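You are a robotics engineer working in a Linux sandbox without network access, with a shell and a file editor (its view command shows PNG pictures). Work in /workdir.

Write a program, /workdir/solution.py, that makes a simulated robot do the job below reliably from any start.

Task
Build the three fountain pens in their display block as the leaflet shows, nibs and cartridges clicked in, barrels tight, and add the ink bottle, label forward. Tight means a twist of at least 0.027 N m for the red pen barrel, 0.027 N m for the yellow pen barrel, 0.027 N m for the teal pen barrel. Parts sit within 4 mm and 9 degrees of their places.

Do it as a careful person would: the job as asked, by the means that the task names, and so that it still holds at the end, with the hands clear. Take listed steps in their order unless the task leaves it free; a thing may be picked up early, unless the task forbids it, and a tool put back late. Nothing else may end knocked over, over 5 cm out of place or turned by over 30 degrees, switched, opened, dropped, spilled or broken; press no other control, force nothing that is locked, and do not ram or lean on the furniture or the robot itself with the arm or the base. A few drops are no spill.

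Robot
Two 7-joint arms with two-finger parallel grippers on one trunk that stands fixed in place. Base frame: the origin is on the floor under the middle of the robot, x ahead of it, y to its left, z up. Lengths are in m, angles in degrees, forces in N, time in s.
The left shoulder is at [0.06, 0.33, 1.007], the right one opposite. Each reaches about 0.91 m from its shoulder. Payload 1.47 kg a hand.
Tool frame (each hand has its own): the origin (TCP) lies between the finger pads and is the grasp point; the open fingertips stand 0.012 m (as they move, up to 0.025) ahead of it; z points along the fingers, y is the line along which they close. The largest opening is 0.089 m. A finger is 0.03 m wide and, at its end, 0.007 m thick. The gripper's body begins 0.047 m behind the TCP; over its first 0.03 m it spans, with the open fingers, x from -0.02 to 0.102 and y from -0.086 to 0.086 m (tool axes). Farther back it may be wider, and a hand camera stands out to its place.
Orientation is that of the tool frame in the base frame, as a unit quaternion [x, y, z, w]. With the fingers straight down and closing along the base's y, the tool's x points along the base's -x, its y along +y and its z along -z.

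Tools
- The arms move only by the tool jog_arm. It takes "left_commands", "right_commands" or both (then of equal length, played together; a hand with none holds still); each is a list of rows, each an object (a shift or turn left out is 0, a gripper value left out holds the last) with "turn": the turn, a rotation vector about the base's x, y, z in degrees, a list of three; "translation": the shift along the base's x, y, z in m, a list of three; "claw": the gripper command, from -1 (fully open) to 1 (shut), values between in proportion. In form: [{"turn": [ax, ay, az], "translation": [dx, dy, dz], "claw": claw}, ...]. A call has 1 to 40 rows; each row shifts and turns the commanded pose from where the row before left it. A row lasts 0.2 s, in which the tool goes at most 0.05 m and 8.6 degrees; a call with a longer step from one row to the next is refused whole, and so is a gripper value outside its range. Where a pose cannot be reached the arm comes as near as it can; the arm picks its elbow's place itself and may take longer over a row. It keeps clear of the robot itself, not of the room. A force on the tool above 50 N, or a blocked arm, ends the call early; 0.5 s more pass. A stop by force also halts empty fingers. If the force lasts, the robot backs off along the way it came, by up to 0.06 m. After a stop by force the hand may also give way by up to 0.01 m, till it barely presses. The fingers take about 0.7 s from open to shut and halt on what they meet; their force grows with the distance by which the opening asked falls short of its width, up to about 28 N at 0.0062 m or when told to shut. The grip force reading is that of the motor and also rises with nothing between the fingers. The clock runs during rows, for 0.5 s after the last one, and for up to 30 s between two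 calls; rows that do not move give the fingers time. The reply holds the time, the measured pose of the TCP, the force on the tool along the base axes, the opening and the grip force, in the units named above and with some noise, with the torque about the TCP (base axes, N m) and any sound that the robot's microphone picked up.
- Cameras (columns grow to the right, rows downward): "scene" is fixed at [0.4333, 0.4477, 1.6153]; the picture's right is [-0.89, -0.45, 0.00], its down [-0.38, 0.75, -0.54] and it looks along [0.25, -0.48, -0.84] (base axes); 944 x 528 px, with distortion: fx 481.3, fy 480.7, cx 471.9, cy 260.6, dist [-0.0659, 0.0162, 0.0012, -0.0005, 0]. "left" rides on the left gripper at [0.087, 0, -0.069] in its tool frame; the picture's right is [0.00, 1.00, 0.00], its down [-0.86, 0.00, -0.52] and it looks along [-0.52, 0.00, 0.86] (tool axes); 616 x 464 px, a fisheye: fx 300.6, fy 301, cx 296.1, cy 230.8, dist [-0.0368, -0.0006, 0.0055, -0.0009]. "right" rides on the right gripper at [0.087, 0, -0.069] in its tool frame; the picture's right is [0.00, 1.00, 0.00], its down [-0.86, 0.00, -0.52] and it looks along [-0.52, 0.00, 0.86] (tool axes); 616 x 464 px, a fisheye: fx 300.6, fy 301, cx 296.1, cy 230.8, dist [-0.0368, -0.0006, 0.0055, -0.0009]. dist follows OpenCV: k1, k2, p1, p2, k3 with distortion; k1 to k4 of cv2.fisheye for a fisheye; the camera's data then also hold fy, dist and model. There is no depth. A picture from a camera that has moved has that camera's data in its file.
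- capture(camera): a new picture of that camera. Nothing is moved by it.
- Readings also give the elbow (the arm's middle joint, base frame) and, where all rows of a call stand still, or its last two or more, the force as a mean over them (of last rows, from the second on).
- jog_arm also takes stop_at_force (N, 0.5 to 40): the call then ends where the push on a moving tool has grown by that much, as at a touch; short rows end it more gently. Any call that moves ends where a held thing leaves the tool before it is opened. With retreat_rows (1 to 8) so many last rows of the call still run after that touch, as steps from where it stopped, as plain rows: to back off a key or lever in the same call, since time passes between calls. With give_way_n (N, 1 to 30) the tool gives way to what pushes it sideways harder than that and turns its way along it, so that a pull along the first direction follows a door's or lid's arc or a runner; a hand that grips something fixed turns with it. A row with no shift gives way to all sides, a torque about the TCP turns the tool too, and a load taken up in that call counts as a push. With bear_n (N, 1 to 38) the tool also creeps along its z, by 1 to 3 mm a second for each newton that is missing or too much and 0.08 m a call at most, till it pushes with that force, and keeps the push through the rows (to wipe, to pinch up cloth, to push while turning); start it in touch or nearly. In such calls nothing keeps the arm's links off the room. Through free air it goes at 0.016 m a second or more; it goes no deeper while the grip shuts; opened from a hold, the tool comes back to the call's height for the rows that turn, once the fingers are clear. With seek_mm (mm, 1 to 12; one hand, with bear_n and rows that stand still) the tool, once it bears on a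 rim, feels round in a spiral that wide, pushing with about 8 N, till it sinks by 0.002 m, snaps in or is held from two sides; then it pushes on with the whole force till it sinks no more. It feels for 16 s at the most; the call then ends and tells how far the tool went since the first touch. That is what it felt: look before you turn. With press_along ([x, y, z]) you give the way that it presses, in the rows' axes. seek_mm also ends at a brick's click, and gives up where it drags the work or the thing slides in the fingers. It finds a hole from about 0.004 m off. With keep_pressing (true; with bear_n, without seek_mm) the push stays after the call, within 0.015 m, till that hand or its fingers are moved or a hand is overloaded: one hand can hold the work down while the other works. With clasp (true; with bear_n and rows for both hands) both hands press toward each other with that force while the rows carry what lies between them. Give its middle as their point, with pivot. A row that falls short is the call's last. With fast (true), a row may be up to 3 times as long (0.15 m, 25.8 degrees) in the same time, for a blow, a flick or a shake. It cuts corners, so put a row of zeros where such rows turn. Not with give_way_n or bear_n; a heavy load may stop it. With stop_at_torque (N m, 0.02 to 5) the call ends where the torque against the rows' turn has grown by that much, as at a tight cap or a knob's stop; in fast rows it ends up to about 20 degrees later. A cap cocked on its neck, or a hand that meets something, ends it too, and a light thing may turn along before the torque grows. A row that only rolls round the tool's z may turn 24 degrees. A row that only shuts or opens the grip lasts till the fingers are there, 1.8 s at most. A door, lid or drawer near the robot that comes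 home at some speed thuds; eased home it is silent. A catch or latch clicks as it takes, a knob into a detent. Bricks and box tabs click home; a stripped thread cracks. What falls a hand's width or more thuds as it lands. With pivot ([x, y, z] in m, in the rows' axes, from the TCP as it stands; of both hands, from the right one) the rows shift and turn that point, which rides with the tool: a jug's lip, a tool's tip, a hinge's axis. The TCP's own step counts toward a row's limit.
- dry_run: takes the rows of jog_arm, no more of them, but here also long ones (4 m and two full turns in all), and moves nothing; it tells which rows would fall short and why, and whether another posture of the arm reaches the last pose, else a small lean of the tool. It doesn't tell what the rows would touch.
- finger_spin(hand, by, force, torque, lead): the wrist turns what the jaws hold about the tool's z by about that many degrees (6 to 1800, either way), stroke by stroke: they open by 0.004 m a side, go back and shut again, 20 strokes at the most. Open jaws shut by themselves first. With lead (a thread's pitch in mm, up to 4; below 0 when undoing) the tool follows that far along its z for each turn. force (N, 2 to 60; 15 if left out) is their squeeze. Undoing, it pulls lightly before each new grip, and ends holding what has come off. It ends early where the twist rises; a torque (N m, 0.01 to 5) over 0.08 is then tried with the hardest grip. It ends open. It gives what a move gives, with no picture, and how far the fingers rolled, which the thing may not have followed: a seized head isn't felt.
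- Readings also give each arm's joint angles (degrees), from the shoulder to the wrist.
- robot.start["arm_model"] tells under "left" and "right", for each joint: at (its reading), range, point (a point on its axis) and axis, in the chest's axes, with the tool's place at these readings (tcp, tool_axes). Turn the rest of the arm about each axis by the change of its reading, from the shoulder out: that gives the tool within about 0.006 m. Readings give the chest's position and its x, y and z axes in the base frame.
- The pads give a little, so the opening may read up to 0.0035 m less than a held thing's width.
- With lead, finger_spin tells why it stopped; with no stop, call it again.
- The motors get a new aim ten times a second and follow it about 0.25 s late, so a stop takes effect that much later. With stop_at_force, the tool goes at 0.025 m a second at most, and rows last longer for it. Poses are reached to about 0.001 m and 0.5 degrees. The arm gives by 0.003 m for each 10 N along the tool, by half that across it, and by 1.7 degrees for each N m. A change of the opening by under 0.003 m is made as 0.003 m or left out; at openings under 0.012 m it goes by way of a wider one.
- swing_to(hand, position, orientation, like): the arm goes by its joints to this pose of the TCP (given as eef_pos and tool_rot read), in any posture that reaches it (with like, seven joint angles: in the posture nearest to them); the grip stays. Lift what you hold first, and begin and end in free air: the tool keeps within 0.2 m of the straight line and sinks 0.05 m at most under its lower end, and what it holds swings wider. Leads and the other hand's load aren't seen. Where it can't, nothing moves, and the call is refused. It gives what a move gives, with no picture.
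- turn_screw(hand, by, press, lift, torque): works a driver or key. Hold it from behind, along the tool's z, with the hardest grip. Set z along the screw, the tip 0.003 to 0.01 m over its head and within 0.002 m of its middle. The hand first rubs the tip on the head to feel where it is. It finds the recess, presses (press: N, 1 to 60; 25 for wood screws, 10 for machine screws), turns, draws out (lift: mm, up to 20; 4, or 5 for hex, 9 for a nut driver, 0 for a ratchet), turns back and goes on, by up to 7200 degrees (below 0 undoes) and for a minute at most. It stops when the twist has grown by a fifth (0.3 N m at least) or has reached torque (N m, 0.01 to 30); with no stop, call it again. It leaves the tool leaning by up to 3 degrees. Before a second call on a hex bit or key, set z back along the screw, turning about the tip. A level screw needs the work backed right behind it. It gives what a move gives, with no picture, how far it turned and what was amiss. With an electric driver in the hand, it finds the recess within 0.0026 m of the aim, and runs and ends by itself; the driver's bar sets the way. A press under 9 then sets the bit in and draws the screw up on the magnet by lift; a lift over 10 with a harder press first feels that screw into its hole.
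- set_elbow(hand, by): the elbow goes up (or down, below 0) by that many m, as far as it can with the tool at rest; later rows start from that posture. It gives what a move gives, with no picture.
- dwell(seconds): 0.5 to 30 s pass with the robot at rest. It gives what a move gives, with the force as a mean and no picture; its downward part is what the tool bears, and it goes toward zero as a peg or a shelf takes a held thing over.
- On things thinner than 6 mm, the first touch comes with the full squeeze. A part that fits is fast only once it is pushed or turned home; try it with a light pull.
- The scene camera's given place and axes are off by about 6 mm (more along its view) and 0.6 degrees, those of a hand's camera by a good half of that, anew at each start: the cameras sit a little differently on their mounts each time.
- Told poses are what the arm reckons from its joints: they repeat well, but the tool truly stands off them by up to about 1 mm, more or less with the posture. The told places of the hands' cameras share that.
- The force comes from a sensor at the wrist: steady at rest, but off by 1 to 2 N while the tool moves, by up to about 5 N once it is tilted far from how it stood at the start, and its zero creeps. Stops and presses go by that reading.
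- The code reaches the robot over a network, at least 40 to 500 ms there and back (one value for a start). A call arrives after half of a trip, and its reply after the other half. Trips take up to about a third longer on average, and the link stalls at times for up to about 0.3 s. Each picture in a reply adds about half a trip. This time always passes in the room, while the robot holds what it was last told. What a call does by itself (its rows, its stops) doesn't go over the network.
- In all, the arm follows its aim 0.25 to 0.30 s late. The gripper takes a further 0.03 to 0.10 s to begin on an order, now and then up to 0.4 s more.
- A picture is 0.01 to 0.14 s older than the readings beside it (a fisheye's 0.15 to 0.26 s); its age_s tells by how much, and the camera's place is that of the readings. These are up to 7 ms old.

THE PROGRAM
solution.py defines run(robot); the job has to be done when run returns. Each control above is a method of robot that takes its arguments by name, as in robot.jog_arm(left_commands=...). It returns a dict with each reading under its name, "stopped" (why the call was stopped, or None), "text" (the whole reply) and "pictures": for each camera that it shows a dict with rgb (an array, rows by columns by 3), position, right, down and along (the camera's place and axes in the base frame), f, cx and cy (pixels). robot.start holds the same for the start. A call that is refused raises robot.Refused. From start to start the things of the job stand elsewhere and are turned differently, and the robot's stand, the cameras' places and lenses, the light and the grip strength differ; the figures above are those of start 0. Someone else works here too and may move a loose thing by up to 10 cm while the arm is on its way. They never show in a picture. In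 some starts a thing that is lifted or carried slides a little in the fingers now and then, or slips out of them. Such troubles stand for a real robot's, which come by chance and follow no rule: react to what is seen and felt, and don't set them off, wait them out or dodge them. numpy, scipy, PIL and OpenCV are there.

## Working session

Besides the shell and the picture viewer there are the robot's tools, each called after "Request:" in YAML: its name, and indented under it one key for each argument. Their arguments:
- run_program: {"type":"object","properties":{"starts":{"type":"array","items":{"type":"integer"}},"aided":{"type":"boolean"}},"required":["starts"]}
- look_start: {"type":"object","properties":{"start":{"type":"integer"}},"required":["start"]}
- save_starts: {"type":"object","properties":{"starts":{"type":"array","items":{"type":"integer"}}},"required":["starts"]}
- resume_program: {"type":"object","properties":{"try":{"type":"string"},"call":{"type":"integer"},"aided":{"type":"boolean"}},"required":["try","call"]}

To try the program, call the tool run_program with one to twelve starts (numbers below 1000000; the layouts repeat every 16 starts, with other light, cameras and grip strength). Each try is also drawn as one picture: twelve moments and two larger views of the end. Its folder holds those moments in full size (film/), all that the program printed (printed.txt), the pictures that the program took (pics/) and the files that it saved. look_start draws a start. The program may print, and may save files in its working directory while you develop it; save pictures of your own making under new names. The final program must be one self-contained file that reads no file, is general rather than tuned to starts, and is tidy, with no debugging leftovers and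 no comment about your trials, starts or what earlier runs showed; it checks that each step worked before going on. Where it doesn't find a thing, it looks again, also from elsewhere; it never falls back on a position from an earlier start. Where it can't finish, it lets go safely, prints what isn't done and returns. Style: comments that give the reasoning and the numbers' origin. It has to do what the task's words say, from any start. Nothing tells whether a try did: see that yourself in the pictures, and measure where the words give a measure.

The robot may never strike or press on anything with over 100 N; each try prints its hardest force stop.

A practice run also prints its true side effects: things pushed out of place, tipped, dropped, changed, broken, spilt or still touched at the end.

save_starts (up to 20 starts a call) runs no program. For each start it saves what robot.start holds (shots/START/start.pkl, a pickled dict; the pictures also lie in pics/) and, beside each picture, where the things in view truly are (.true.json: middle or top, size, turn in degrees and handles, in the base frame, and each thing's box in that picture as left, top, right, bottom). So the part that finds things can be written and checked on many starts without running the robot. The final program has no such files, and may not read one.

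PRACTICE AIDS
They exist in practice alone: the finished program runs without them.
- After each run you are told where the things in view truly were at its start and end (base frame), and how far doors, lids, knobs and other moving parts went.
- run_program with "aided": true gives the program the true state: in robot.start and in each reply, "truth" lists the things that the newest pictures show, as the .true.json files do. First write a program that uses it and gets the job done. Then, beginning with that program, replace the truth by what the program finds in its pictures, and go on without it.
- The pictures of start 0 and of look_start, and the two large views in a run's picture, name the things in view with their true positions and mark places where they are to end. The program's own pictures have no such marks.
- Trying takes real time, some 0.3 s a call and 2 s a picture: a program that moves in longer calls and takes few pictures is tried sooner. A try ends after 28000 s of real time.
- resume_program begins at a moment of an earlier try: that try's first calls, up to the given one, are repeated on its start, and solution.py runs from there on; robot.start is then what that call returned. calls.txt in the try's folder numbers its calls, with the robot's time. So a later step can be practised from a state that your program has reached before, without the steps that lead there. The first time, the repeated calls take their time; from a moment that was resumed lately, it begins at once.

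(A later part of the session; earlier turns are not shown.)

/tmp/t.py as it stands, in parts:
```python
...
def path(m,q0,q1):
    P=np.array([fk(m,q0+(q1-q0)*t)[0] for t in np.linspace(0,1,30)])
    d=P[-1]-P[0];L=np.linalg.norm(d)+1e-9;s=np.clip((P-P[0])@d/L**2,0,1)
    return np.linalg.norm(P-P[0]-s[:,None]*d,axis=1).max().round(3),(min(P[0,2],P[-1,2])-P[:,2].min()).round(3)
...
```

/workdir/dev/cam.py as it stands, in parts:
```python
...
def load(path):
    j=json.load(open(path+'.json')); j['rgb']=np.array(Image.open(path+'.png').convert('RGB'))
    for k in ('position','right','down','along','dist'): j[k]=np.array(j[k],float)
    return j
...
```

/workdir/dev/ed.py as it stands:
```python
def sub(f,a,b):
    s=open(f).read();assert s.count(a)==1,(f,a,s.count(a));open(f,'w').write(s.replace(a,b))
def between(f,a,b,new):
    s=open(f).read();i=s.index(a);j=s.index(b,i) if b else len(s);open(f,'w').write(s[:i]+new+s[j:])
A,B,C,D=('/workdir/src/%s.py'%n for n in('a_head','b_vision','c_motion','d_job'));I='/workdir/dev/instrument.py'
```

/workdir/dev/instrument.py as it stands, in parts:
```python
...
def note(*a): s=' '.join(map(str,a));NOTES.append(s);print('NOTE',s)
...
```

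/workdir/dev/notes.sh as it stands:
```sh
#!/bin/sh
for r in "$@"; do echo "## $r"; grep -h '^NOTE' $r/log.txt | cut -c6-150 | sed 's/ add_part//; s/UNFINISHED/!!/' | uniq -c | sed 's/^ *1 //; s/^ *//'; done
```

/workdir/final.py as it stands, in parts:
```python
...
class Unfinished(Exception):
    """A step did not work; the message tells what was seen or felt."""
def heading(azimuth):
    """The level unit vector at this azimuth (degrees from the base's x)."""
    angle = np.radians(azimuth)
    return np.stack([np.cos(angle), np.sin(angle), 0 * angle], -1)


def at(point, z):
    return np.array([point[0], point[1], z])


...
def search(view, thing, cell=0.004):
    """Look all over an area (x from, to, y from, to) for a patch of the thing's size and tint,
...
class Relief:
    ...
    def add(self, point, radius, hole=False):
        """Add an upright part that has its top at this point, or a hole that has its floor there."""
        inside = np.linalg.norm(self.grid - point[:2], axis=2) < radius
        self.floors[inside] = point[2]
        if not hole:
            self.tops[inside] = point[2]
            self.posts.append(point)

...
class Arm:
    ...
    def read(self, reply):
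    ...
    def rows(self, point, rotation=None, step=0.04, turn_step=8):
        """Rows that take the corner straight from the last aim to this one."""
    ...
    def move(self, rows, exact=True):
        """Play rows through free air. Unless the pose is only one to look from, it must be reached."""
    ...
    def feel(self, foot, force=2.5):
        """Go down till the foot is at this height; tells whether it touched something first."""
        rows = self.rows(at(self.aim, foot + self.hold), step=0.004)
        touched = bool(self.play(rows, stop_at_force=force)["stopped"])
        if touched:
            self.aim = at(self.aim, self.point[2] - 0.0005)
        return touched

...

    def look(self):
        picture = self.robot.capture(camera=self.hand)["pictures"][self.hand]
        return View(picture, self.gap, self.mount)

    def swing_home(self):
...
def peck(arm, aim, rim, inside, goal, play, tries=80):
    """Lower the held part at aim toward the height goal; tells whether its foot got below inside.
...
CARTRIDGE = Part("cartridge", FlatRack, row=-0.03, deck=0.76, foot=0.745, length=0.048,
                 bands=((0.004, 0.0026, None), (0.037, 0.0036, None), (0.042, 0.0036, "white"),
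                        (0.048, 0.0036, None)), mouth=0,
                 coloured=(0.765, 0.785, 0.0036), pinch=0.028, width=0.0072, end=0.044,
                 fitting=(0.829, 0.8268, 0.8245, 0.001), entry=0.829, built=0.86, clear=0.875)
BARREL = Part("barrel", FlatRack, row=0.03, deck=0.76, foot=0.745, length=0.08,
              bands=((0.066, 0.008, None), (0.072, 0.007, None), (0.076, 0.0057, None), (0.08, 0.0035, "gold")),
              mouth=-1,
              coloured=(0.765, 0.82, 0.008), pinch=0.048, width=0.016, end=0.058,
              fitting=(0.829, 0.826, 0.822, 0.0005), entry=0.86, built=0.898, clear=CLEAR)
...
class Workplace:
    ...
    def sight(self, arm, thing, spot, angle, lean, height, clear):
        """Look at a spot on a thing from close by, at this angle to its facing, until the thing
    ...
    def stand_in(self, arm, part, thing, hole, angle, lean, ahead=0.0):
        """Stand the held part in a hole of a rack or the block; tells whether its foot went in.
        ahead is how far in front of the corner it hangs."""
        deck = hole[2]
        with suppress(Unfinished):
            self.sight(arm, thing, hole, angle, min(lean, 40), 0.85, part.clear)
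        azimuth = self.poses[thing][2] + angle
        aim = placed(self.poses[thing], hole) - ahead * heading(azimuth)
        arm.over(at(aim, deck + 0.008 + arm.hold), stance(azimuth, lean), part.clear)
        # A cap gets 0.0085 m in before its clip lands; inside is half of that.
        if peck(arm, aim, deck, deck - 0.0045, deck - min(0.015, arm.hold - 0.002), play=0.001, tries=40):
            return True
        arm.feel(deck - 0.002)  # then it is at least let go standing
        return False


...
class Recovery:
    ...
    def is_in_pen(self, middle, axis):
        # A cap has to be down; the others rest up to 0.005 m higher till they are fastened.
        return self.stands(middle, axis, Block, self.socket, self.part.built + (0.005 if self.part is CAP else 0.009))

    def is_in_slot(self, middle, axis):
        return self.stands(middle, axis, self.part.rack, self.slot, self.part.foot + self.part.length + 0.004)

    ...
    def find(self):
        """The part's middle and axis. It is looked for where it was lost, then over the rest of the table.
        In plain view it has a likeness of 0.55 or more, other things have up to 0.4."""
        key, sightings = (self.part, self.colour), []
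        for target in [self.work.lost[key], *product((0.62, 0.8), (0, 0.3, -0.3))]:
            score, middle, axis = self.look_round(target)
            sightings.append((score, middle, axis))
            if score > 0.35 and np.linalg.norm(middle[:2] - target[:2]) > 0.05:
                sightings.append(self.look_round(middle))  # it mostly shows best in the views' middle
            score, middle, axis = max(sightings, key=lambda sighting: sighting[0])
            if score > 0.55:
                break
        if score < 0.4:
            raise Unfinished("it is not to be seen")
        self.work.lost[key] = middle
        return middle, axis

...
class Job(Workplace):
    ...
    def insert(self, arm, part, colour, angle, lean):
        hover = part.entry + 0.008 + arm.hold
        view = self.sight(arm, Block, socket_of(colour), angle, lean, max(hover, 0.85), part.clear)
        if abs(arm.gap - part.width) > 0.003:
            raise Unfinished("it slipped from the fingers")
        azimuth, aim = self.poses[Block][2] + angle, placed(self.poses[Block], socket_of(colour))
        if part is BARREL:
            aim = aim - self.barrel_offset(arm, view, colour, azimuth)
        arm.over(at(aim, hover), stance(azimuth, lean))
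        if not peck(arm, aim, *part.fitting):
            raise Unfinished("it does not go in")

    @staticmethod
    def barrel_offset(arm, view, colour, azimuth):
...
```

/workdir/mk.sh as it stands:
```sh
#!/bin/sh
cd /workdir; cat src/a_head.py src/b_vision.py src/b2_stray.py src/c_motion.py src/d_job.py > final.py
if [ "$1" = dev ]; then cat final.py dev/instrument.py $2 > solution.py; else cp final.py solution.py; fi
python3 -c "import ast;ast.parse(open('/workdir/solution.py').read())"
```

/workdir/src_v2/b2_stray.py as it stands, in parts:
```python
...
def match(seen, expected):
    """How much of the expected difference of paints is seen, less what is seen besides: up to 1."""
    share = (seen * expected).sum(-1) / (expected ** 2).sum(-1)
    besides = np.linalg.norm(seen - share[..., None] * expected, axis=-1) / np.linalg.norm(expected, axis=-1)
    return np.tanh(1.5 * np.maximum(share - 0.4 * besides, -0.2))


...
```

```bash
cd /workdir; d=runs/047_start8; grep -n "FIT\|LOC" $d/log.txt | cut -c1-170 | head -75; cat dev/data.py; ls runs | grep "start8$"
```

```text
4:  LOC 0 SteppedRack True [ 0.6669  0.2543 26.8809] err [ 1.9 -2.7 -0.1]
7:  LOC 1 Block True [ 0.6994 -0.0244 24.4415] err [ 3.4 -9.4  0.4]
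13:  FIT Block [ 0.6951 -0.0182 24.3315] 0.75 [-0.5758  1.2615  5.3501  2.4013 -2.8079  0.4804]
16:  LOC 6 SteppedRack True [ 0.664   0.255  27.0053] err [-1. -2.  0.]
23:  LOC 7 FlatRack True [  0.7495  -0.3119 -23.0036] err [-2.5 -1.9 -0. ]
26:  LOC 8 Block True [ 0.6935 -0.0172 24.4239] err [-2.5 -2.2  0.4]
32:  FIT Block [ 0.6975 -0.0128 24.5319] 0.77 [-1.719  -3.2879 -2.2019 -0.5221  0.6542  0.8626]
35:  LOC 13 FlatRack True [  0.7532  -0.3104 -23.3952] err [ 1.2 -0.4 -0.4]
38:  LOC 14 FlatRack True [  0.754   -0.3108 -23.1111] err [ 2.  -0.8 -0.1]
46:  LOC 15 SteppedRack True [ 0.663   0.2549 26.9154] err [-2.  -2.1 -0.1]
53:  LOC 16 Block True [ 0.6984 -0.0182 24.2843] err [ 2.4 -3.2  0.3]
56:  LOC 17 Block True [ 0.6936 -0.0153 24.4384] err [-2.4 -0.3  0.4]
59:  LOC 18 Block True [ 0.6939 -0.0174 24.3429] err [-2.1 -2.4  0.3]
72:  LOC 22 Block True [ 0.6975 -0.0124 24.6067] err [1.5 2.6 0.6]
74:  LOC 22 FlatRack True [  0.7548  -0.309  -22.9374] err [2.8 1.  0.1]
81:  LOC 23 SteppedRack True [ 0.6642  0.253  26.5741] err [-0.8 -3.  -0.4]
88:  LOC 24 Block True [ 0.6985 -0.0211 24.2196] err [ 2.5 -6.1  0.2]
91:  LOC 25 Block True [ 0.6976 -0.0184 24.3288] err [ 1.6 -3.4  0.3]
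114:  LOC 29 Block True [ 0.6964 -0.0198 24.3047] err [ 0.4 -4.8  0.3]
116:  LOC 29 SteppedRack True [ 0.669   0.2428 26.4205] err [  5.  -12.2  -0.6]
123:  LOC 30 SteppedRack True [ 0.6649  0.2508 25.5937] err [ 0.9 -4.2 -1.4]
126:  LOC 31 SteppedRack True [ 0.6633  0.2527 25.9537] err [-0.7 -2.3 -1. ]
133:  LOC 32 Block True [ 0.6991 -0.0233 24.4114] err [ 3.1 -8.3  0.4]
136:  LOC 33 Block True [ 0.6943 -0.0166 24.3983] err [-1.7 -1.6  0.4]
139:  LOC 34 Block True [ 0.6937 -0.0167 24.4227] err [-2.3 -1.7  0.4]
152:  LOC 38 Block True [ 0.6957 -0.0171 24.3993] err [-0.3 -2.1  0.4]
154:  LOC 38 SteppedRack True [ 0.6623  0.2529 26.406 ] err [ 0.3 -1.1  0.4]
161:  LOC 39 SteppedRack True [ 0.6604  0.2508 26.4065] err [-1.6 -3.2  0.4]
168:  LOC 40 Block True [ 0.6969 -0.0185 24.3268] err [ 0.9 -3.5  0.3]
179:  LOC 41 SteppedRack True [ 0.6596  0.249  26.4044] err [-0.4 -3.   0.4]
182:  LOC 42 FlatRack True [  0.7538  -0.3101 -23.1134] err [ 1.8 -0.1 -0.1]
185:  LOC 43 Block True [ 0.6979 -0.0139 24.4134] err [1.9 1.1 0.4]
188:  LOC 44 Bottle True [  0.5588  -0.078  -44.8059] err [ -1.2   3.  -89.8]
197:  LOC 48 Block True [ 0.6982 -0.0147 24.4713] err [2.2 0.3 0.5]
199:  LOC 48 FlatRack True [  0.7548  -0.3113 -23.0645] err [ 2.8 -1.3 -0.1]
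206:  LOC 49 Block True [ 0.698  -0.0145 24.4581] err [2.  0.5 0.5]
220:  LOC 50 SteppedRack True [ 0.6579  0.2501 26.3958] err [-2.1 -1.9  0.4]
234:  LOC 51 SteppedRack True [ 0.6588  0.2475 27.0632] err [-1.2 -3.5  0.1]
237:  LOC 52 FlatRack True [  0.754   -0.3099 -23.1003] err [ 2.   0.1 -0.1]
240:  LOC 53 Block True [ 0.6993 -0.0129 24.6463] err [3.3 2.1 0.6]
243:  LOC 54 Bottle True [  0.559   -0.078  -44.8951] err [ -1.    3.  -89.9]
252:  LOC 58 Block True [ 0.6959 -0.0183 24.2791] err [-0.1 -3.3  0.3]
254:  LOC 58 SteppedRack True [ 0.6601  0.2488 27.1854] err [ 0.1 -2.2  0.2]
265:  LOC 62 Block True [ 0.6976 -0.0127 24.2937] err [1.6 2.3 0.3]
267:  LOC 62 FlatRack True [  0.7544  -0.3092 -23.038 ] err [ 2.4  0.8 -0. ]
280:  LOC 63 SteppedRack True [ 0.6586  0.2495 26.8336] err [-1.4 -1.5 -0.2]
293:  LOC 67 Block True [ 0.6966 -0.0232 24.0555] err [ 0.6 -8.2  0.1]
295:  LOC 67 SteppedRack True [ 0.6609  0.2451 26.8598] err [ 0.9 -5.9 -0.1]
302:  LOC 68 SteppedRack True [ 0.6582  0.2489 27.0396] err [-1.8 -2.1  0. ]
305:  LOC 69 SteppedRack True [ 0.6586  0.2493 27.0301] err [-1.4 -1.7  0. ]
312:  LOC 70 Block True [ 0.6954 -0.019  24.3038] err [-0.6 -4.   0.3]
315:  LOC 71 Block True [ 0.6985 -0.0213 24.1281] err [ 2.5 -6.3  0.1]
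372:  LOC 72 SteppedRack True [ 0.6589  0.2466 27.1319] err [-1.1 -3.4  0.1]
375:  LOC 73 FlatRack True [  0.7541  -0.3097 -23.0734] err [ 2.1  0.3 -0.1]
378:  LOC 74 Block True [ 0.6976 -0.0139 24.4574] err [1.6 1.1 0.5]
381:  LOC 75 Bottle True [  0.5589  -0.078  -44.6023] err [ -1.1   3.  -89.6]
390:  LOC 79 Block True [ 0.6978 -0.0195 24.3993] err [ 1.8 -4.5  0.4]
392:  LOC 79 SteppedRack True [ 0.6628  0.2465 27.0463] err [ 2.8 -3.5  0. ]
400:  LOC 80 SteppedRack True [ 0.6587  0.2473 27.1685] err [-1.3 -2.7  0.2]
403:  LOC 81 FlatRack True [  0.7541  -0.31   -23.0647] err [ 2.1 -0.  -0.1]
406:  LOC 82 Block True [ 0.6977 -0.0139 24.4093] err [1.7 1.1 0.4]
409:  LOC 83 Bottle True [  0.559   -0.0781 -45.2559] err [ -1.    2.9 -90.3]
418:  LOC 87 Block True [ 0.6987 -0.015  24.4697] err [2.7 0.  0.5]
420:  LOC 87 FlatRack True [  0.7553  -0.3117 -23.1414] err [ 3.3 -1.7 -0.1]
428:  LOC 88 SteppedRack True [ 0.659   0.2472 27.1886] err [-1.  -2.8  0.2]
431:  LOC 89 FlatRack True [  0.7538  -0.3096 -23.0641] err [ 1.8  0.4 -0.1]
434:  LOC 90 Block True [ 0.6973 -0.0137 24.4465] err [1.3 1.3 0.4]
437:  LOC 91 Bottle True [  0.5586  -0.0779 -44.8991] err [ -1.4   3.1 -89.9]
446:  LOC 95 Block True [ 0.6975 -0.0143 24.5248] err [1.5 0.7 0.5]
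448:  LOC 95 FlatRack True [  0.7544  -0.3107 -23.0879] err [ 2.4 -0.7 -0.1]
456:  LOC 96 SteppedRack True [ 0.6589  0.2477 27.1291] err [-1.1 -2.3  0.1]
459:  LOC 97 FlatRack True [  0.7539  -0.3099 -23.1183] err [ 1.9  0.1 -0.1]
462:  LOC 98 Block True [ 0.6976 -0.0141 24.4625] err [1.6 0.9 0.5]
465:  LOC 99 Bottle True [  0.5587  -0.0781 -44.9628] err [ -1.3   2.9 -90. ]
474:  LOC 103 Block True [ 0.6981 -0.0131 24.6179] err [2.1 1.9 0.6]
import numpy as np, pickle, glob, os, sys
sys.path.insert(0,'/workdir/dev')
import cam
def looks(run):
    L=pickle.load(open(run+'/log.pkl','rb'))
    f=sorted(x[:-4] for x in glob.glob(run+'/pics/*.png') if not os.path.basename(x).startswith('000') and 'scene' not in x)
    assert len(f)==len(L),(run,len(f),len(L))
    for l,p in zip(L,f): l['path']=p
    return L
RUNS=sorted(glob.glob('/workdir/runs/022_*')+glob.glob('/workdir/runs/023_*'))
def find(run,label,k=0): return [l for l in looks(run) if l['label']==label][k]
023_start8
041_start8
047_start8
```

```bash
cd /workdir; d=runs/047_start8; head -40 $d/calls.txt | cut -c1-120; f=$(ls $d/pics/*left.json | sed -n 5p); cat $f; python3 - <<'E'
import glob,json,numpy as np,re
for d in sorted(glob.glob('/workdir/runs/04[57]_*')):
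    a={'left':[],'right':[]}
    for f in glob.glob(d+'/pics/*.json'):
        if 'true' in f or 'scene' in f: continue
        j=json.load(open(f));h='left' if 'left' in f else 'right'
        if 'age_s' in j:a[h].append(j['age_s'])
    E={}
    for l in open(d+'/log.txt'):
        m=re.match(r'  LOC \d+ (\w+) True .* err \[(.*)\]',l)
        if m: E.setdefault(m[1],[]).append([float(x) for x in m[2].split()])
    print(d[-12:],{h:(round(np.min(v),2),round(np.max(v),2)) for h,v in a.items() if v},{k:np.std(np.array(v)[1:,:2],0).round(1) for k,v in E.items() if len(v)>3})
E
```

```text
1 3.5 s swing_to
2 7.0 s swing_to
3 7.8 s jog_arm
4 7.9 s capture
5 8.9 s jog_arm
6 9.0 s capture
7 12.2 s jog_arm
8 12.3 s capture
9 14.7 s jog_arm
10 14.8 s capture
11 16.4 s jog_arm
12 17.4 s jog_arm
13 17.4 s capture
14 19.4 s jog_arm
15 19.4 s capture
16 21.7 s jog_arm
17 21.8 s capture
18 24.2 s jog_arm
19 27.3 s swing_to
20 28.1 s jog_arm
21 28.1 s capture
22 29.1 s jog_arm
23 29.2 s capture
24 32.2 s jog_arm
25 32.3 s capture
26 34.7 s jog_arm
27 34.8 s capture
28 37.4 s jog_arm
29 39.1 s jog_arm
30 39.2 s capture
31 40.9 s jog_arm
32 40.9 s capture
33 43.9 s jog_arm
34 44.0 s capture
35 45.0 s jog_arm
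36 45.1 s capture
37 48.1 s jog_arm
38 52.5 s swing_to
39 53.7 s jog_arm
40 56.3 s jog_arm
{"position": [0.6511, 0.0743, 0.9947], "right": [-0.8979, -0.4403, 0.005], "down": [-0.4396, 0.8957, -0.0667], "along": [0.0249, -0.0621, -0.9977], "f": 300.6, "cx": 296.1, "cy": 230.8, "fy": 301.0, "dist": [-0.0368, -0.0006, 0.0055, -0.0009], "model": "fisheye", "age_s": 0.252}/045_start75 {'left': (np.float64(0.2), np.float64(0.23)), 'right': (np.float64(0.22), np.float64(0.25))} {}
/045_start76 {'left': (np.float64(0.19), np.float64(0.22)), 'right': (np.float64(0.2), np.float64(0.23))} {}
/045_start77 {'left': (np.float64(0.17), np.float64(0.2)), 'right': (np.float64(0.17), np.float64(0.2))} {}
/045_start78 {'left': (np.float64(0.21), np.float64(0.24)), 'right': (np.float64(0.18), np.float64(0.21))} {}
/045_start79 {'left': (np.float64(0.22), np.float64(0.25)), 'right': (np.float64(0.22), np.float64(0.25))} {}
/045_start80 {'left': (np.float64(0.21), np.float64(0.24)), 'right': (np.float64(0.19), np.float64(0.22))} {}
/045_start81 {'left': (np.float64(0.19), np.float64(0.22)), 'right': (np.float64(0.18), np.float64(0.22))} {}
/045_start82 {'left': (np.float64(0.2), np.float64(0.23)), 'right': (np.float64(0.17), np.float64(0.2))} {}
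/045_start83 {'left': (np.float64(0.22), np.float64(0.25)), 'right': (np.float64(0.2), np.float64(0.23))} {}
/045_start84 {'left': (np.float64(0.2), np.float64(0.23)), 'right': (np.float64(0.22), np.float64(0.25))} {}
/047_start10 {'left': (np.float64(0.18), np.float64(0.21)), 'right': (np.float64(0.17), np.float64(0.2))} {'SteppedRack': array([0.4, 0.5]), 'Block': array([0.9, 1. ]), 'FlatRack': array([0.4, 0.3]), 'Bottle': array([0. , 0.1])}
/047_start11 {'left': (np.float64(0.2), np.float64(0.23)), 'right': (np.float64(0.16), np.float64(0.2))} {'SteppedRack': array([0.8, 0.8]), 'Block': array([0.9, 1.5]), 'FlatRack': array([0.7, 0.7]), 'Bottle': array([0.2, 0.1])}
/047_start13 {'left': (np.float64(0.21), np.float64(0.24)), 'right': (np.float64(0.22), np.float64(0.25))} {'SteppedRack': array([1.1, 0.7]), 'Block': array([1.3, 1. ]), 'FlatRack': array([0.8, 0.9]), 'Bottle': array([0.1, 0.2])}
s/047_start2 {'left': (np.float64(0.18), np.float64(0.21)), 'right': (np.float64(0.19), np.float64(0.22))} {'SteppedRack': array([1. , 1.5]), 'Block': array([0.8, 0.9]), 'FlatRack': array([0.6, 0.7]), 'Bottle': array([0.3, 0.2])}
s/047_start3 {'left': (np.float64(0.21), np.float64(0.24)), 'right': (np.float64(0.15), np.float64(0.18))} {'SteppedRack': array([0.7, 0.9]), 'Block': array([1.2, 1.9]), 'FlatRack': array([0.5, 0.5]), 'Bottle': array([0.2, 0.2])}
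s/047_start7 {'left': (np.float64(0.23), np.float64(0.26)), 'right': (np.float64(0.2), np.float64(0.24))} {'SteppedRack': array([0.5, 0.5]), 'Block': array([1.2, 1. ]), 'FlatRack': array([0.5, 0.8]), 'Bottle': array([0.2, 0.3])}
s/047_start8 {'left': (np.float64(0.22), np.float64(0.25)), 'right': (np.float64(0.17), np.float64(0.2))} {'SteppedRack': array([1.5, 2.1]), 'Block': array([1.5, 3.1]), 'FlatRack': array([0.6, 0.9]), 'Bottle': array([0.1, 0.1])}
s/047_start9 {'left': (np.float64(0.18), np.float64(0.22)), 'right': (np.float64(0.22), np.float64(0.25))} {'SteppedRack': array([0.9, 0.8]), 'Block': array([2.1, 1.3]), 'FlatRack': array([0.9, 0.4]), 'Bottle': array([0.1, 0. ])}
```

```bash
cd /workdir; cat dev/pecks.py; python3 - <<'E'
import glob,re
for d in sorted(glob.glob('/workdir/runs/04[57]_*')):
    step=None;out=[]
    for l in open(d+'/log.txt'):
        if l.startswith('====='): step=l[6:].strip()
        if step and 'barrel' in step:
            if re.search(r'insert/peck/feel',l):
                out.append('%.1f'%((float(re.search(r'foot (\S+)',l)[1])-0.829)*1000))
            elif re.search(r'insert/_play|fetch/insert ',l): out.append('|'+step[0])
    print(d[-8:],' '.join(out)[:420])
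E
```

```text
import sys,collections
C=collections.defaultdict(list)
for r in sys.argv[1:]:
    step=None;n=0
    for l in list(open(r+'/log.txt'))+['===== end']:
        if l.startswith('====='):
            if step and n: C[step].append(n)
            step=l.split()[2] if len(l.split())>3 else None;n=0
        elif 'peck/feel' in l[:60]: n+=1
for k,v in C.items(): print(k,sorted(v))
_start75 |r -6.2 |y -6.5 |t -6.1
_start76 |r 0.1 0.0 -0.1 0.2 0.0 -6.2 |y 0.0 0.0 -0.1 -6.3 |t 0.1 -0.1 -0.3 1.1 1.0 -7.0
_start77 |r -0.2 -6.6 |y -0.5 -0.5 -0.5 -0.4 -6.9 |t -0.1 -0.2 -0.1 -0.2 -0.4 -6.6
_start78 |r -6.7 |y -7.6 |t -6.3
_start79 |r 0.1 0.1 -0.1 -0.1 -0.7 1.7 -6.3 |y 0.0 0.2 0.2 0.1 0.0 0.1 -0.8 1.5 0.8 0.7 0.8 0.8 -6.9 |t -6.3
_start80 |r -6.2 |y 0.1 -6.3 |t -6.4
_start81 |r 0.1 -6.2 |y -0.3 -0.2 -0.2 -0.2 -6.5 |t -0.1 -6.7
_start82 |r -0.3 -0.1 -0.2 -6.6 |y 0.2 -6.3 |t 0.2 0.2 0.1 0.2 0.0 -6.4
_start83 |r 0.0 0.0 -0.1 -6.4 |y -6.4 |t -6.4
_start84 |r -6.5 |y -6.4 |t 0.0 0.0 0.2 0.1 -6.2
_start10 |r -0.1 -6.3 |y 0.0 -6.3 |t -6.4
_start11 |r |r |y -6.5 |t 0.1 -6.2
_start13 |r 0.3 0.2 0.1 0.2 0.0 0.2 0.3 0.2 -0.7 1.7 0.6 0.5 0.7 0.4 0.4 0.7 0.3 0.4 0.4 0.6 0.6 0.4 0.5 0.5 0.5 0.5 0.5 0.5 0.6 0.5 0.5 0.4 0.5 0.5 0.4 0.6 0.6 0.4 0.6 0.5 0.7 0.6 0.5 0.8 0.5 0.6 0.8 0.7 0.7 0.9 0.7 0.8 0.6 0.7 0.6 0.8 0.7 0.6 0.7 0.8 0.8 0.9 1.0 0.3 0.6 0.5 0.6 0.4 0.7 0.4 0.5 0.3 0.5 0.7 0.4 0.5 0.6 0.6 0.5 0.5 |r -6.7 |y 0.0 0.1 -6.3 |t -0.1 -0.1 -0.3 0.0 -0.2 0.1 -0.1 0.1 -6.4
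7_start2 |r 0.1 -0.8 1.4 0.4 0.6 0.8 0.5 0.6 0.8 0.7 0.4 0.4 0.7 0.4 0.5 0.7 0.8 0.6 0.7 0.5 0.5 0.5 0.6 0.1 0.6 0.7 0.9 0.5 0.7 0.8 0.7 0.8 0.7 0.6 0.8 0.1 0.6 0.8 0.5 0.6 0.9 0.9 0.7 1.0 0.4 0.5 0.2 0.5 0.6 0.3 0.6 0.3 0.4 0.5 0.5 0.6 0.6 0.8 0.6 0.7 0.7 0.9 0.6 1.0 0.2 0.4 0.2 0.5 -0.1 0.4 0.5 0.4 0.6 0.6 0.3 0.5 0.2 0.5 0.3 0.6 |y -0.1 -0.2 -6.1 |t 0.1 -0.1 0.0 0.0 0.0 0.2 0.0 0.1 -0.1 0.2 -0.1 -6.3
7_start3 |y 0.2 -6.5 |t -0.2 -6.4
7_start7 |r |r |y |y |y -0.3 -0.5 -0.3 -0.2 1.7 0.5 -0.8 0.4 0.3 -7.4
7_start8 |r 0.0 -6.3 |t 0.1 0.1 0.0 0.1 0.4 0.1 0.2 0.0 0.0 0.3 0.1 0.0 0.2 0.1 0.2 0.2 0.2 0.1 -0.3 -6.4
7_start9 |r |r |r 0.0 0.1 0.2 -0.1 -6.3 |y 0.1 0.2 0.3 0.1 -6.1 |t 0.2 0.2 0.2 0.2 0.2 0.1 0.3 0.2 0.4 0.4 0.1 0.1 0.3 -6.0
```

```bash
cd /workdir; dev/notes.sh runs/046_* | head -70; for d in runs/046_*; do tail -1 $d/log.txt | cut -c1-220; done; grep -h "the held thing left\|slipped from" runs/0[34]*/log.txt | grep NOTE | grep -v DROP | wc -l; for d in runs/0[2-4]*; do if [ -f $d/log.txt ] && ! grep -q "NOTE DROP" $d/log.txt; then grep -h "NOTE.*\(the held thing left\|slipped from\)" $d/log.txt | head -1 | cut -c1-100| sed "s|^|$d |"; fi; done
```

```text
## runs/046_start0
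DROP [ 0.644 -0.111  0.811] 4
!! bottle add_bottle the held thing left the tool
## runs/046_start1
DROP [ 0.73  -0.107  0.81 ] 5
!! bottle add_bottle the held thing left the tool
## runs/046_start2
DROP [ 0.631 -0.139  0.812] 4
!! bottle add_bottle the held thing left the tool
7 !! bottle add_bottle it was not between the fingers
FAILED bottle
## runs/046_start3
DROP [ 0.645 -0.111  0.811] 4
!! bottle add_bottle the held thing left the tool
## runs/046_start4
DROP [ 0.596 -0.098  0.811] 5
!! bottle add_bottle the held thing left the tool
7 !! bottle add_bottle it was not between the fingers
FAILED bottle
## runs/046_start5
DROP [ 0.662 -0.113  0.811] 6
!! bottle add_bottle the held thing left the tool
## runs/046_start6
DROP [ 0.644 -0.105  0.811] 5
!! bottle add_bottle the held thing left the tool
!! bottle add_bottle it was not between the fingers
## runs/046_start7
!! bottle add_bottle it was not between the fingers
DROP [ 0.681 -0.08   0.811] 4
!! bottle add_bottle the held thing left the tool
end True {'name': 'square ink bottle', 'centre': [0.769, -0.077, 0.78], 'size': [0.035, 0.035, 0.061], 'yaw': -94.0, 'tilt': 0, 'foot_top_z': [0.75, 0.811]}
end True {'name': 'square ink bottle', 'centre': [0.809, -0.091, 0.78], 'size': [0.035, 0.035, 0.061], 'yaw': -78.0, 'tilt': 0, 'foot_top_z': [0.75, 0.811]}
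end False {'name': 'square ink bottle', 'centre': [0.644, -0.234, 0.757], 'size': [0.035, 0.035, 0.061], 'yaw': 125.0, 'tilt': 90, 'foot_top_z': [0.74, 0.775]}
end True {'name': 'square ink bottle', 'centre': [0.778, -0.072, 0.78], 'size': [0.035, 0.035, 0.061], 'yaw': -63.0, 'tilt': 0, 'foot_top_z': [0.75, 0.811]}
end False {'name': 'square ink bottle', 'centre': [0.61, -0.198, 0.757], 'size': [0.035, 0.035, 0.061], 'yaw': 111.0, 'tilt': 90, 'foot_top_z': [0.74, 0.775]}
end True {'name': 'square ink bottle', 'centre': [0.689, -0.145, 0.757], 'size': [0.035, 0.035, 0.061], 'yaw': -69.0, 'tilt': 90, 'foot_top_z': [0.74, 0.775]}
end True {'name': 'square ink bottle', 'centre': [0.734, -0.1, 0.78], 'size': [0.035, 0.035, 0.061], 'yaw': -113.0, 'tilt': 0, 'foot_top_z': [0.75, 0.811]}
end True {'name': 'square ink bottle', 'centre': [0.759, -0.097, 0.78], 'size': [0.035, 0.035, 0.061], 'yaw': -102.0, 'tilt': 0, 'foot_top_z': [0.75, 0.811]}
102
runs/032_start49 NOTE UNFINISHED red cartridge add_part stopped in row 4 (right hand): the held thing left the tool; 
runs/032_start56 NOTE UNFINISHED ink bottle add_bottle stopped in row 9 (right hand): the held thing left the tool; t
runs/037_start67 NOTE UNFINISHED yellow cap add_part stopped in row 3 (left hand): the held thing left the tool; the 
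runs/037_start69 NOTE UNFINISHED yellow cartridge add_part stopped in row 13 (right hand): the held thing left the to
runs/037_start70 NOTE UNFINISHED yellow cap add_part stopped in row 3 (left hand): the held thing left the tool; the 
runs/045_start81 NOTE UNFINISHED teal cartridge add_part stopped in row 12 (right hand): the held thing left the tool
runs/045_start84 NOTE UNFINISHED teal cartridge add_part stopped in row 13 (right hand): the held thing left the tool
```

```bash
cd /workdir; python3 dev/pecks.py runs/045_* runs/037_*; grep -n "insert\|feel\|click" runs/047_start8/log.txt | sed -n '/316/,+16p' | cut -c1-200
```

```text
cap [1, 1, 1, 1, 1, 1, 1, 1, 1, 1, 1, 1, 1, 1, 1, 1, 1, 1, 1, 1, 1, 1, 1, 1, 1, 1, 1, 1, 1, 1, 1, 1, 1, 1, 1, 1, 1, 1, 1, 2, 2, 2, 3, 3, 3, 3, 4, 4, 5, 5, 6, 7, 7, 8, 9, 10, 13, 13, 28, 51]
nib [1, 1, 1, 1, 1, 1, 1, 1, 1, 1, 1, 1, 1, 1, 1, 1, 1, 1, 1, 1, 1, 1, 1, 1, 1, 1, 1, 1, 1, 1, 1, 1, 1, 1, 1, 1, 1, 1, 1, 1, 1, 1, 1, 1, 1, 1, 1, 1, 1, 1, 1, 1, 1, 1, 1, 1, 1, 1]
cartridge [1, 1, 1, 1, 1, 1, 1, 1, 1, 1, 1, 1, 1, 1, 1, 1, 1, 1, 1, 1, 1, 1, 1, 2, 2, 2, 2, 2, 2, 2, 2, 2, 2, 2, 3, 3, 3, 3, 3, 3, 3, 3, 3, 4, 4, 5, 5, 5, 6, 6, 7, 7, 9, 10, 13, 19]
barrel [1, 1, 1, 1, 1, 1, 1, 1, 1, 1, 1, 1, 1, 1, 2, 2, 2, 2, 2, 2, 2, 2, 2, 2, 2, 2, 2, 3, 3, 3, 4, 4, 4, 4, 5, 5, 5, 5, 5, 5, 5, 5, 6, 6, 6, 6, 6, 7, 8, 8, 11, 13, 13, 18, 22, 24]
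bottle [1, 1, 1, 1, 1, 1, 1, 1, 1, 2, 3, 3, 4, 4, 5, 7, 7, 9, 15, 15]
316:add_part/fetch/insert/_play2 l 507.6 p [0.6865 0.0061 0.8525] foot 0.8190 e [ 0.2  0.  -1. ] F [0.5, -1.6, 0.9] M [0.23, 0.15, 0.07] g 0.0109 27.9 q [ 39  35 -13  96  17  20 -12]  
317:add_part/fetch/insert/peck/feel/_play2 l 509.0 p [0.6861 0.0057 0.8453] foot 0.8118 e [-0.2 -0.4 23.8] F [0.8, -1.2, 1.7] M [0.15, 0.13, 0.03] g 0.0109 27.9 q [ 39  35 -12  97  18  19 -12] STOP 
318:add_part/fetch/insert/peck/_play2 l 511.0 p [0.6866 0.0063 0.852 ] foot 0.8185 e [-0.1 -0.7  1.5] F [0.8, -1.0, 0.6] M [0.15, 0.17, 0.03] g 0.0109 28.0 q [ 39  35 -13  96  17  20 -12]  
319:add_part/fetch/insert/peck/feel/_play2 l 512.3 p [0.687  0.0068 0.8453] foot 0.8118 e [ 0.3  0.1 23.8] F [0.8, -1.0, 1.0] M [0.16, 0.16, 0.04] g 0.0109 27.7 q [ 38  35 -12  96  17  20 -12] STOP 
320:add_part/fetch/insert/peck/_play2 l 513.5 p [0.6849 0.0068 0.8506] foot 0.8171 e [-0.   0.2  0.1] F [1.0, -1.0, 0.6] M [0.16, 0.19, 0.02] g 0.0109 28.4 q [ 39  34 -13  97  17  20 -12]  
321:add_part/fetch/insert/peck/feel/_play2 l 514.9 p [0.6848 0.0062 0.8453] foot 0.8118 e [-0.1 -0.4 23.8] F [0.9, -1.1, 1.7] M [0.14, 0.17, 0.02] g 0.0109 28.1 q [ 38  35 -12  97  17  19 -12] STOP 
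322:add_part/fetch/insert/peck/_play2 l 516.1 p [0.6871 0.0047 0.8513] foot 0.8178 e [-0.2 -0.3  0.8] F [1.0, -1.1, 0.5] M [0.16, 0.19, 0.03] g 0.0109 27.5 q [ 39  35 -12  96  17  20 -11]  
323:add_part/fetch/insert/peck/feel/_play2 l 518.2 p [0.6884 0.0042 0.8309] foot 0.7974 e [ 1.2 -0.6  9.4] F [0.7, -1.1, 0.7] M [0.14, 0.15, 0.02] g 0.0109 28.2 q [ 38  37 -11  96  18  18 -12] STOP 
324:add_part/fetch/insert/peck/_play2 l 519.8 p [0.6865 0.0048 0.8513] foot 0.8178 e [0.7 0.5 0.8] F [1.0, -1.2, 0.6] M [0.18, 0.2, 0.03] g 0.0109 28.2 q [ 38  35 -12  96  17  20 -11]  
325:add_part/fetch/insert/peck/feel/_play2 l 521.2 p [0.6863 0.0044 0.8447] foot 0.8112 e [ 0.3 -0.1 23.2] F [0.7, -1.0, 0.7] M [0.17, 0.17, 0.03] g 0.0109 27.6 q [ 38  35 -12  96  17  19 -11] STOP 
326:add_part/fetch/insert/peck/_play2 l 522.4 p [0.6856 0.0077 0.8515] foot 0.8180 e [-0.2 -0.2  1. ] F [0.6, -1.2, 0.7] M [0.19, 0.16, 0.05] g 0.0109 28.2 q [ 38  34 -12  97  17  20 -11]  
327:add_part/fetch/insert/peck/feel/_play2 l 523.8 p [0.6864 0.0076 0.8452] foot 0.8117 e [ 0.6 -0.3 23.7] F [0.8, -1.2, 1.7] M [0.18, 0.18, 0.04] g 0.0109 27.8 q [ 38  35 -12  97  17  19 -12] STOP 
328:add_part/fetch/insert/peck/_play2 l 525.0 p [0.6886 0.0068 0.851 ] foot 0.8175 e [0.4 0.5 0.5] F [0.9, -0.9, 0.6] M [0.15, 0.19, 0.02] g 0.0109 28.0 q [ 38  35 -12  96  16  20 -11]  
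329:add_part/fetch/insert/peck/feel/_play2 l 527.0 p [0.6889 0.0064 0.8329] foot 0.7994 e [ 0.5 -0.1 11.4] F [0.9, -1.2, 1.0] M [0.16, 0.18, 0.04] g 0.0109 27.8 q [ 37  37 -11  96  17  18 -12] STOP 
330:add_part/fetch/insert/peck/_play2 l 528.3 p [0.6844 0.0049 0.851 ] foot 0.8175 e [-0.   0.2  0.5] F [0.7, -0.9, 0.7] M [0.16, 0.17, 0.03] g 0.0109 28.4 q [ 38  34 -12  97  16  20 -11]  
331:add_part/fetch/insert/peck/feel/_play2 l 530.4 p [0.6845 0.0039 0.8322] foot 0.7987 e [ 0.  -0.9 10.7] F [1.3, -2.4, 0.8] M [0.11, 0.18, 0.03] g 0.0109 28.0 q [ 37  36 -10  97  16  17 -11] STOP 
332:add_part/fetch/insert/peck/_play2 l 531.8 p [0.6847 0.008  0.8505] foot 0.8170 e [ 0.1  0.1 -0. ] F [0.7, -1.0, 0.8] M [0.18, 0.17, 0.04] g 0.0109 28.3 q [ 38  34 -11  97  16  19 -11]  
```

```bash
cd /workdir; cp -r src src_v5; python3 - <<'E'
import sys;sys.path.insert(0,'dev')
from ed import *
sub(C,'''    def look(self):
        picture =''','''    def look(self):
        # The picture is up to 0.26 s older than the camera's place that comes with it.
        self.read(self.robot.dwell(seconds=0.5))
        picture =''')
sub(D,"self.sight(arm, thing, hole, angle, min(lean, 40), 0.85, part.clear)",
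      "self.sight(arm, thing, hole, angle, min(lean, 40), 0.835 + arm.hold, part.clear)  # over the racks")
sub(D,'''        if not peck(arm, aim, *part.fitting):
            raise Unfinished("it does not go in")

''','''        if peck(arm, aim, *part.fitting, tries=25 if part is BARREL else 80):
            return
        if part is not BARREL or arm.foot > CARTRIDGE.built:
            raise Unfinished("it does not go in")
        # A touch on the rim can catch the barrel's thread, and then the pen hangs from it. So it is
        # left there: let go, the pen drops back, and the twist will tell whether the barrel is on.
        arm.move(arm.rows(at(aim, arm.aim[2])))
        arm.feel(part.fitting[2])

''')
sub(D,'''        In plain view it has a likeness of 0.55 or more, other things have up to 0.4."""''',
'''        In plain view it has a likeness of 0.65 or more. Dark holes have up to 0.6, other things 0.4."""''')
sub(D,'''            if score > 0.55:
                break''','''            if score > (0.55 if self.is_in_pen(middle, axis) or self.is_in_slot(middle, axis) else 0.65):
                break''')
E
grep -h "NOTE   saw" runs/047_*/log.txt runs/04[345]_*/log.txt | python3 -c "
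import sys,re,collections
import numpy as np
G=collections.defaultdict(list);B=collections.defaultdict(list)
for l in sys.stdin:
    m=re.search(r'saw (\w) (\w+) (\S+) .*err \[(.*?)\]',l)
    if m:
        e=np.linalg.norm([float(x) for x in m[4].split()])
        (G if e<10 else B)[m[2]].append(float(m[3]))
for k in G: print(k,len(G[k]),np.percentile(G[k],[0,10,25,50,90]).round(2),'bad',sorted(B[k])[::-1][:12])
"
```

```text
cap 109 [0.39 0.54 0.59 0.68 0.77] bad [0.51, 0.41, 0.31, 0.25, 0.22, 0.21]
cartridge 13 [0.63 0.65 0.68 0.71 0.78] bad []
barrel 87 [0.54 0.59 0.64 0.72 0.78] bad [0.68, 0.68, 0.64, 0.61, 0.61, 0.6, 0.56, 0.56, 0.55, 0.55, 0.55, 0.55]
nib 36 [0.51 0.58 0.59 0.65 0.74] bad [0.58, 0.56, 0.55, 0.54, 0.54, 0.54, 0.54, 0.54, 0.54, 0.5]
```

```bash
cd /workdir; cat > dev/x9.py <<'E'

# ---- barrels are let go on the rim, 1.2 to 2 mm off
_pk=peck;RN=np.random.default_rng(1);DONE=set()
def peck(arm,aim,rim,*a,**k):
    if k.get('tries')==25 and STEP[0] not in DONE:
        DONE.add(STEP[0]);_pk(arm,aim,rim,*a,**k)
        arm.move(arm.rows(at(arm.aim,0.835+arm.hold)))
        aim[:]=arm.aim+RN.uniform(0.0012,0.0025)*heading(RN.uniform(0,360)) if 0 else aim
        return False
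    return _pk(arm,aim,rim,*a,**k)
def peck(arm,aim,rim,*a,**k):
    if k.get('tries')==25 and STEP[0] not in DONE:
        DONE.add(STEP[0]);d=RN.uniform(0.0015,0.0025);aim+=d*heading(RN.uniform(0,360))
        arm.feel(0.835);note('RIM',STEP[0],round(d*1000,1),round(arm.foot,4));return False
    return _pk(arm,aim,rim,*a,**k)
E
./mk.sh dev dev/x9.py
```

```text
(no output)
```

Request:
run_program:
  starts: [8,2]
  aided: true

```text
start 8: the program ran to its end; ended at 987 s after 499 calls; force stops 0; side effects: none; picture: runs/049_start8/film.png
truly, at the start (base frame, m): pen display block middle [0.696, -0.015, 0.756], turned -66.0 degrees; red pen cap middle [0.691, 0.27, 0.775], turned -63.0 degrees; yellow pen cap middle [0.718, 0.216, 0.775], turned -63.0 degrees; teal pen cap middle [0.664, 0.323, 0.775], turned -63.0 degrees; square ink bottle middle [0.56, -0.081, 0.77], turned -45.0 degrees; red nib unit middle [0.663, 0.188, 0.785], turned -63.0 degrees; red ink cartridge middle [0.701, -0.354, 0.769], turned -113.0 degrees; red pen barrel middle [0.78, -0.322, 0.785], turned -113.0 degrees; yellow nib unit middle [0.609, 0.295, 0.785], turned -63.0 degrees; yellow ink cartridge middle [0.724, -0.298, 0.769], turned -113.0 degrees; yellow pen barrel middle [0.756, -0.377, 0.785], turned -113.0 degrees; teal nib unit middle [0.636, 0.242, 0.785], turned -63.0 degrees; teal ink cartridge middle [0.748, -0.243, 0.769], turned -113.0 degrees; teal pen barrel middle [0.803, -0.267, 0.785], turned -113.0 degrees
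truly, at the end (base frame, m): pen display block middle [0.696, -0.015, 0.756], turned -66.0 degrees; red pen cap middle [0.657, 0.066, 0.781], turned -67.0 degrees; yellow pen cap middle [0.682, 0.011, 0.781], turned -65.0 degrees; teal pen cap middle [0.706, -0.044, 0.781], turned -65.0 degrees; square ink bottle middle [0.732, -0.092, 0.78], turned -66.0 degrees; red nib unit middle [0.658, 0.066, 0.808], turned -71.0 degrees; red pen barrel middle [0.658, 0.066, 0.858], turned 93.0 degrees; yellow nib unit middle [0.683, 0.012, 0.808], turned -64.0 degrees; yellow pen barrel middle [0.683, 0.012, 0.858], turned 95.0 degrees; teal nib unit middle [0.707, -0.043, 0.808], turned -63.0 degrees; teal ink cartridge middle [0.707, -0.043, 0.836], turned -95.0 degrees; teal pen barrel middle [0.707, -0.043, 0.858], turned 175.0 degrees; pen parts rack middle [0.663, 0.255, 0.765], turned -63.0 degrees; pen parts rack middle [0.752, -0.312, 0.75], turned -113.0 degrees
  saw t cap 0.71 [ 0.71  -0.043  0.781] az -178 tilt 2 err [ 3.  0. -0.] T -67.0 0
  saw y cap 0.63 [0.684 0.011 0.781] az 143 tilt 2 err [ 2. -1. -0.] T -68.0 0
  saw r cap 0.70 [0.659 0.066 0.781] az 129 tilt 2 err [ 1. -0.  0.] T -64.0 0
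RIM red barrel add_part 2.0 0.8344
RIM yellow barrel add_part 1.6 0.8346
RIM teal barrel add_part 1.8 0.8347 Done.

start 2: the program ran to its end; ended at 1063 s after 525 calls; force stops 0; side effects: none; picture: runs/049_start2/film.png
truly, at the start (base frame, m): pen display block middle [0.689, -0.001, 0.756], turned -69.0 degrees; red pen cap middle [0.737, 0.28, 0.775], turned -98.0 degrees; yellow pen cap middle [0.729, 0.22, 0.775], turned -98.0 degrees; teal pen cap middle [0.745, 0.339, 0.775], turned -98.0 degrees; square ink bottle middle [0.581, -0.23, 0.77], turned -47.0 degrees; red nib unit middle [0.668, 0.229, 0.785], turned -98.0 degrees; red ink cartridge middle [0.704, -0.331, 0.769], turned -114.0 degrees; red pen barrel middle [0.784, -0.301, 0.785], turned -114.0 degrees; yellow nib unit middle [0.684, 0.348, 0.785], turned -98.0 degrees; yellow ink cartridge middle [0.729, -0.276, 0.769], turned -114.0 degrees; yellow pen barrel middle [0.759, -0.356, 0.785], turned -114.0 degrees; teal nib unit middle [0.676, 0.288, 0.785], turned -98.0 degrees; teal ink cartridge middle [0.753, -0.222, 0.769], turned -114.0 degrees; teal pen barrel middle [0.808, -0.246, 0.785], turned -114.0 degrees
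truly, at the end (base frame, m): pen display block middle [0.689, -0.001, 0.756], turned -69.0 degrees; red pen cap middle [0.656, 0.082, 0.781], turned -64.0 degrees; yellow pen cap middle [0.677, 0.026, 0.781], turned -67.0 degrees; teal pen cap middle [0.699, -0.03, 0.781], turned -68.0 degrees; square ink bottle middle [0.721, -0.08, 0.78], turned -69.0 degrees; red nib unit middle [0.657, 0.083, 0.808], turned -64.0 degrees; red pen barrel middle [0.657, 0.083, 0.858], turned -165.0 degrees; yellow nib unit middle [0.678, 0.026, 0.808], turned -69.0 degrees; yellow pen barrel middle [0.678, 0.026, 0.858], turned -175.0 degrees; teal nib unit middle [0.7, -0.029, 0.808], turned -69.0 degrees; teal ink cartridge middle [0.7, -0.029, 0.836], turned -97.0 degrees; teal pen barrel middle [0.7, -0.029, 0.858], turned -95.0 degrees; pen parts rack middle [0.708, 0.284, 0.765], turned -98.0 degrees; pen parts rack middle [0.756, -0.289, 0.75], turned -114.0 degrees
  saw t cap 0.72 [ 0.702 -0.029  0.781] az -166 tilt 2 err [3. 1. 0.] T -68.0 0
  saw y cap 0.62 [0.679 0.027 0.781] az 111 tilt 1 err [ 2.  1. -0.] T -67.0 0
  saw r cap 0.70 [0.658 0.085 0.781] az 173 tilt 3 err [ 2.  2. -0.] T -68.0 0
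RIM red barrel add_part 2.0 0.8344
RIM yellow barrel add_part 1.6 0.8353
RIM teal barrel add_part 1.8 0.8346 Done.
```

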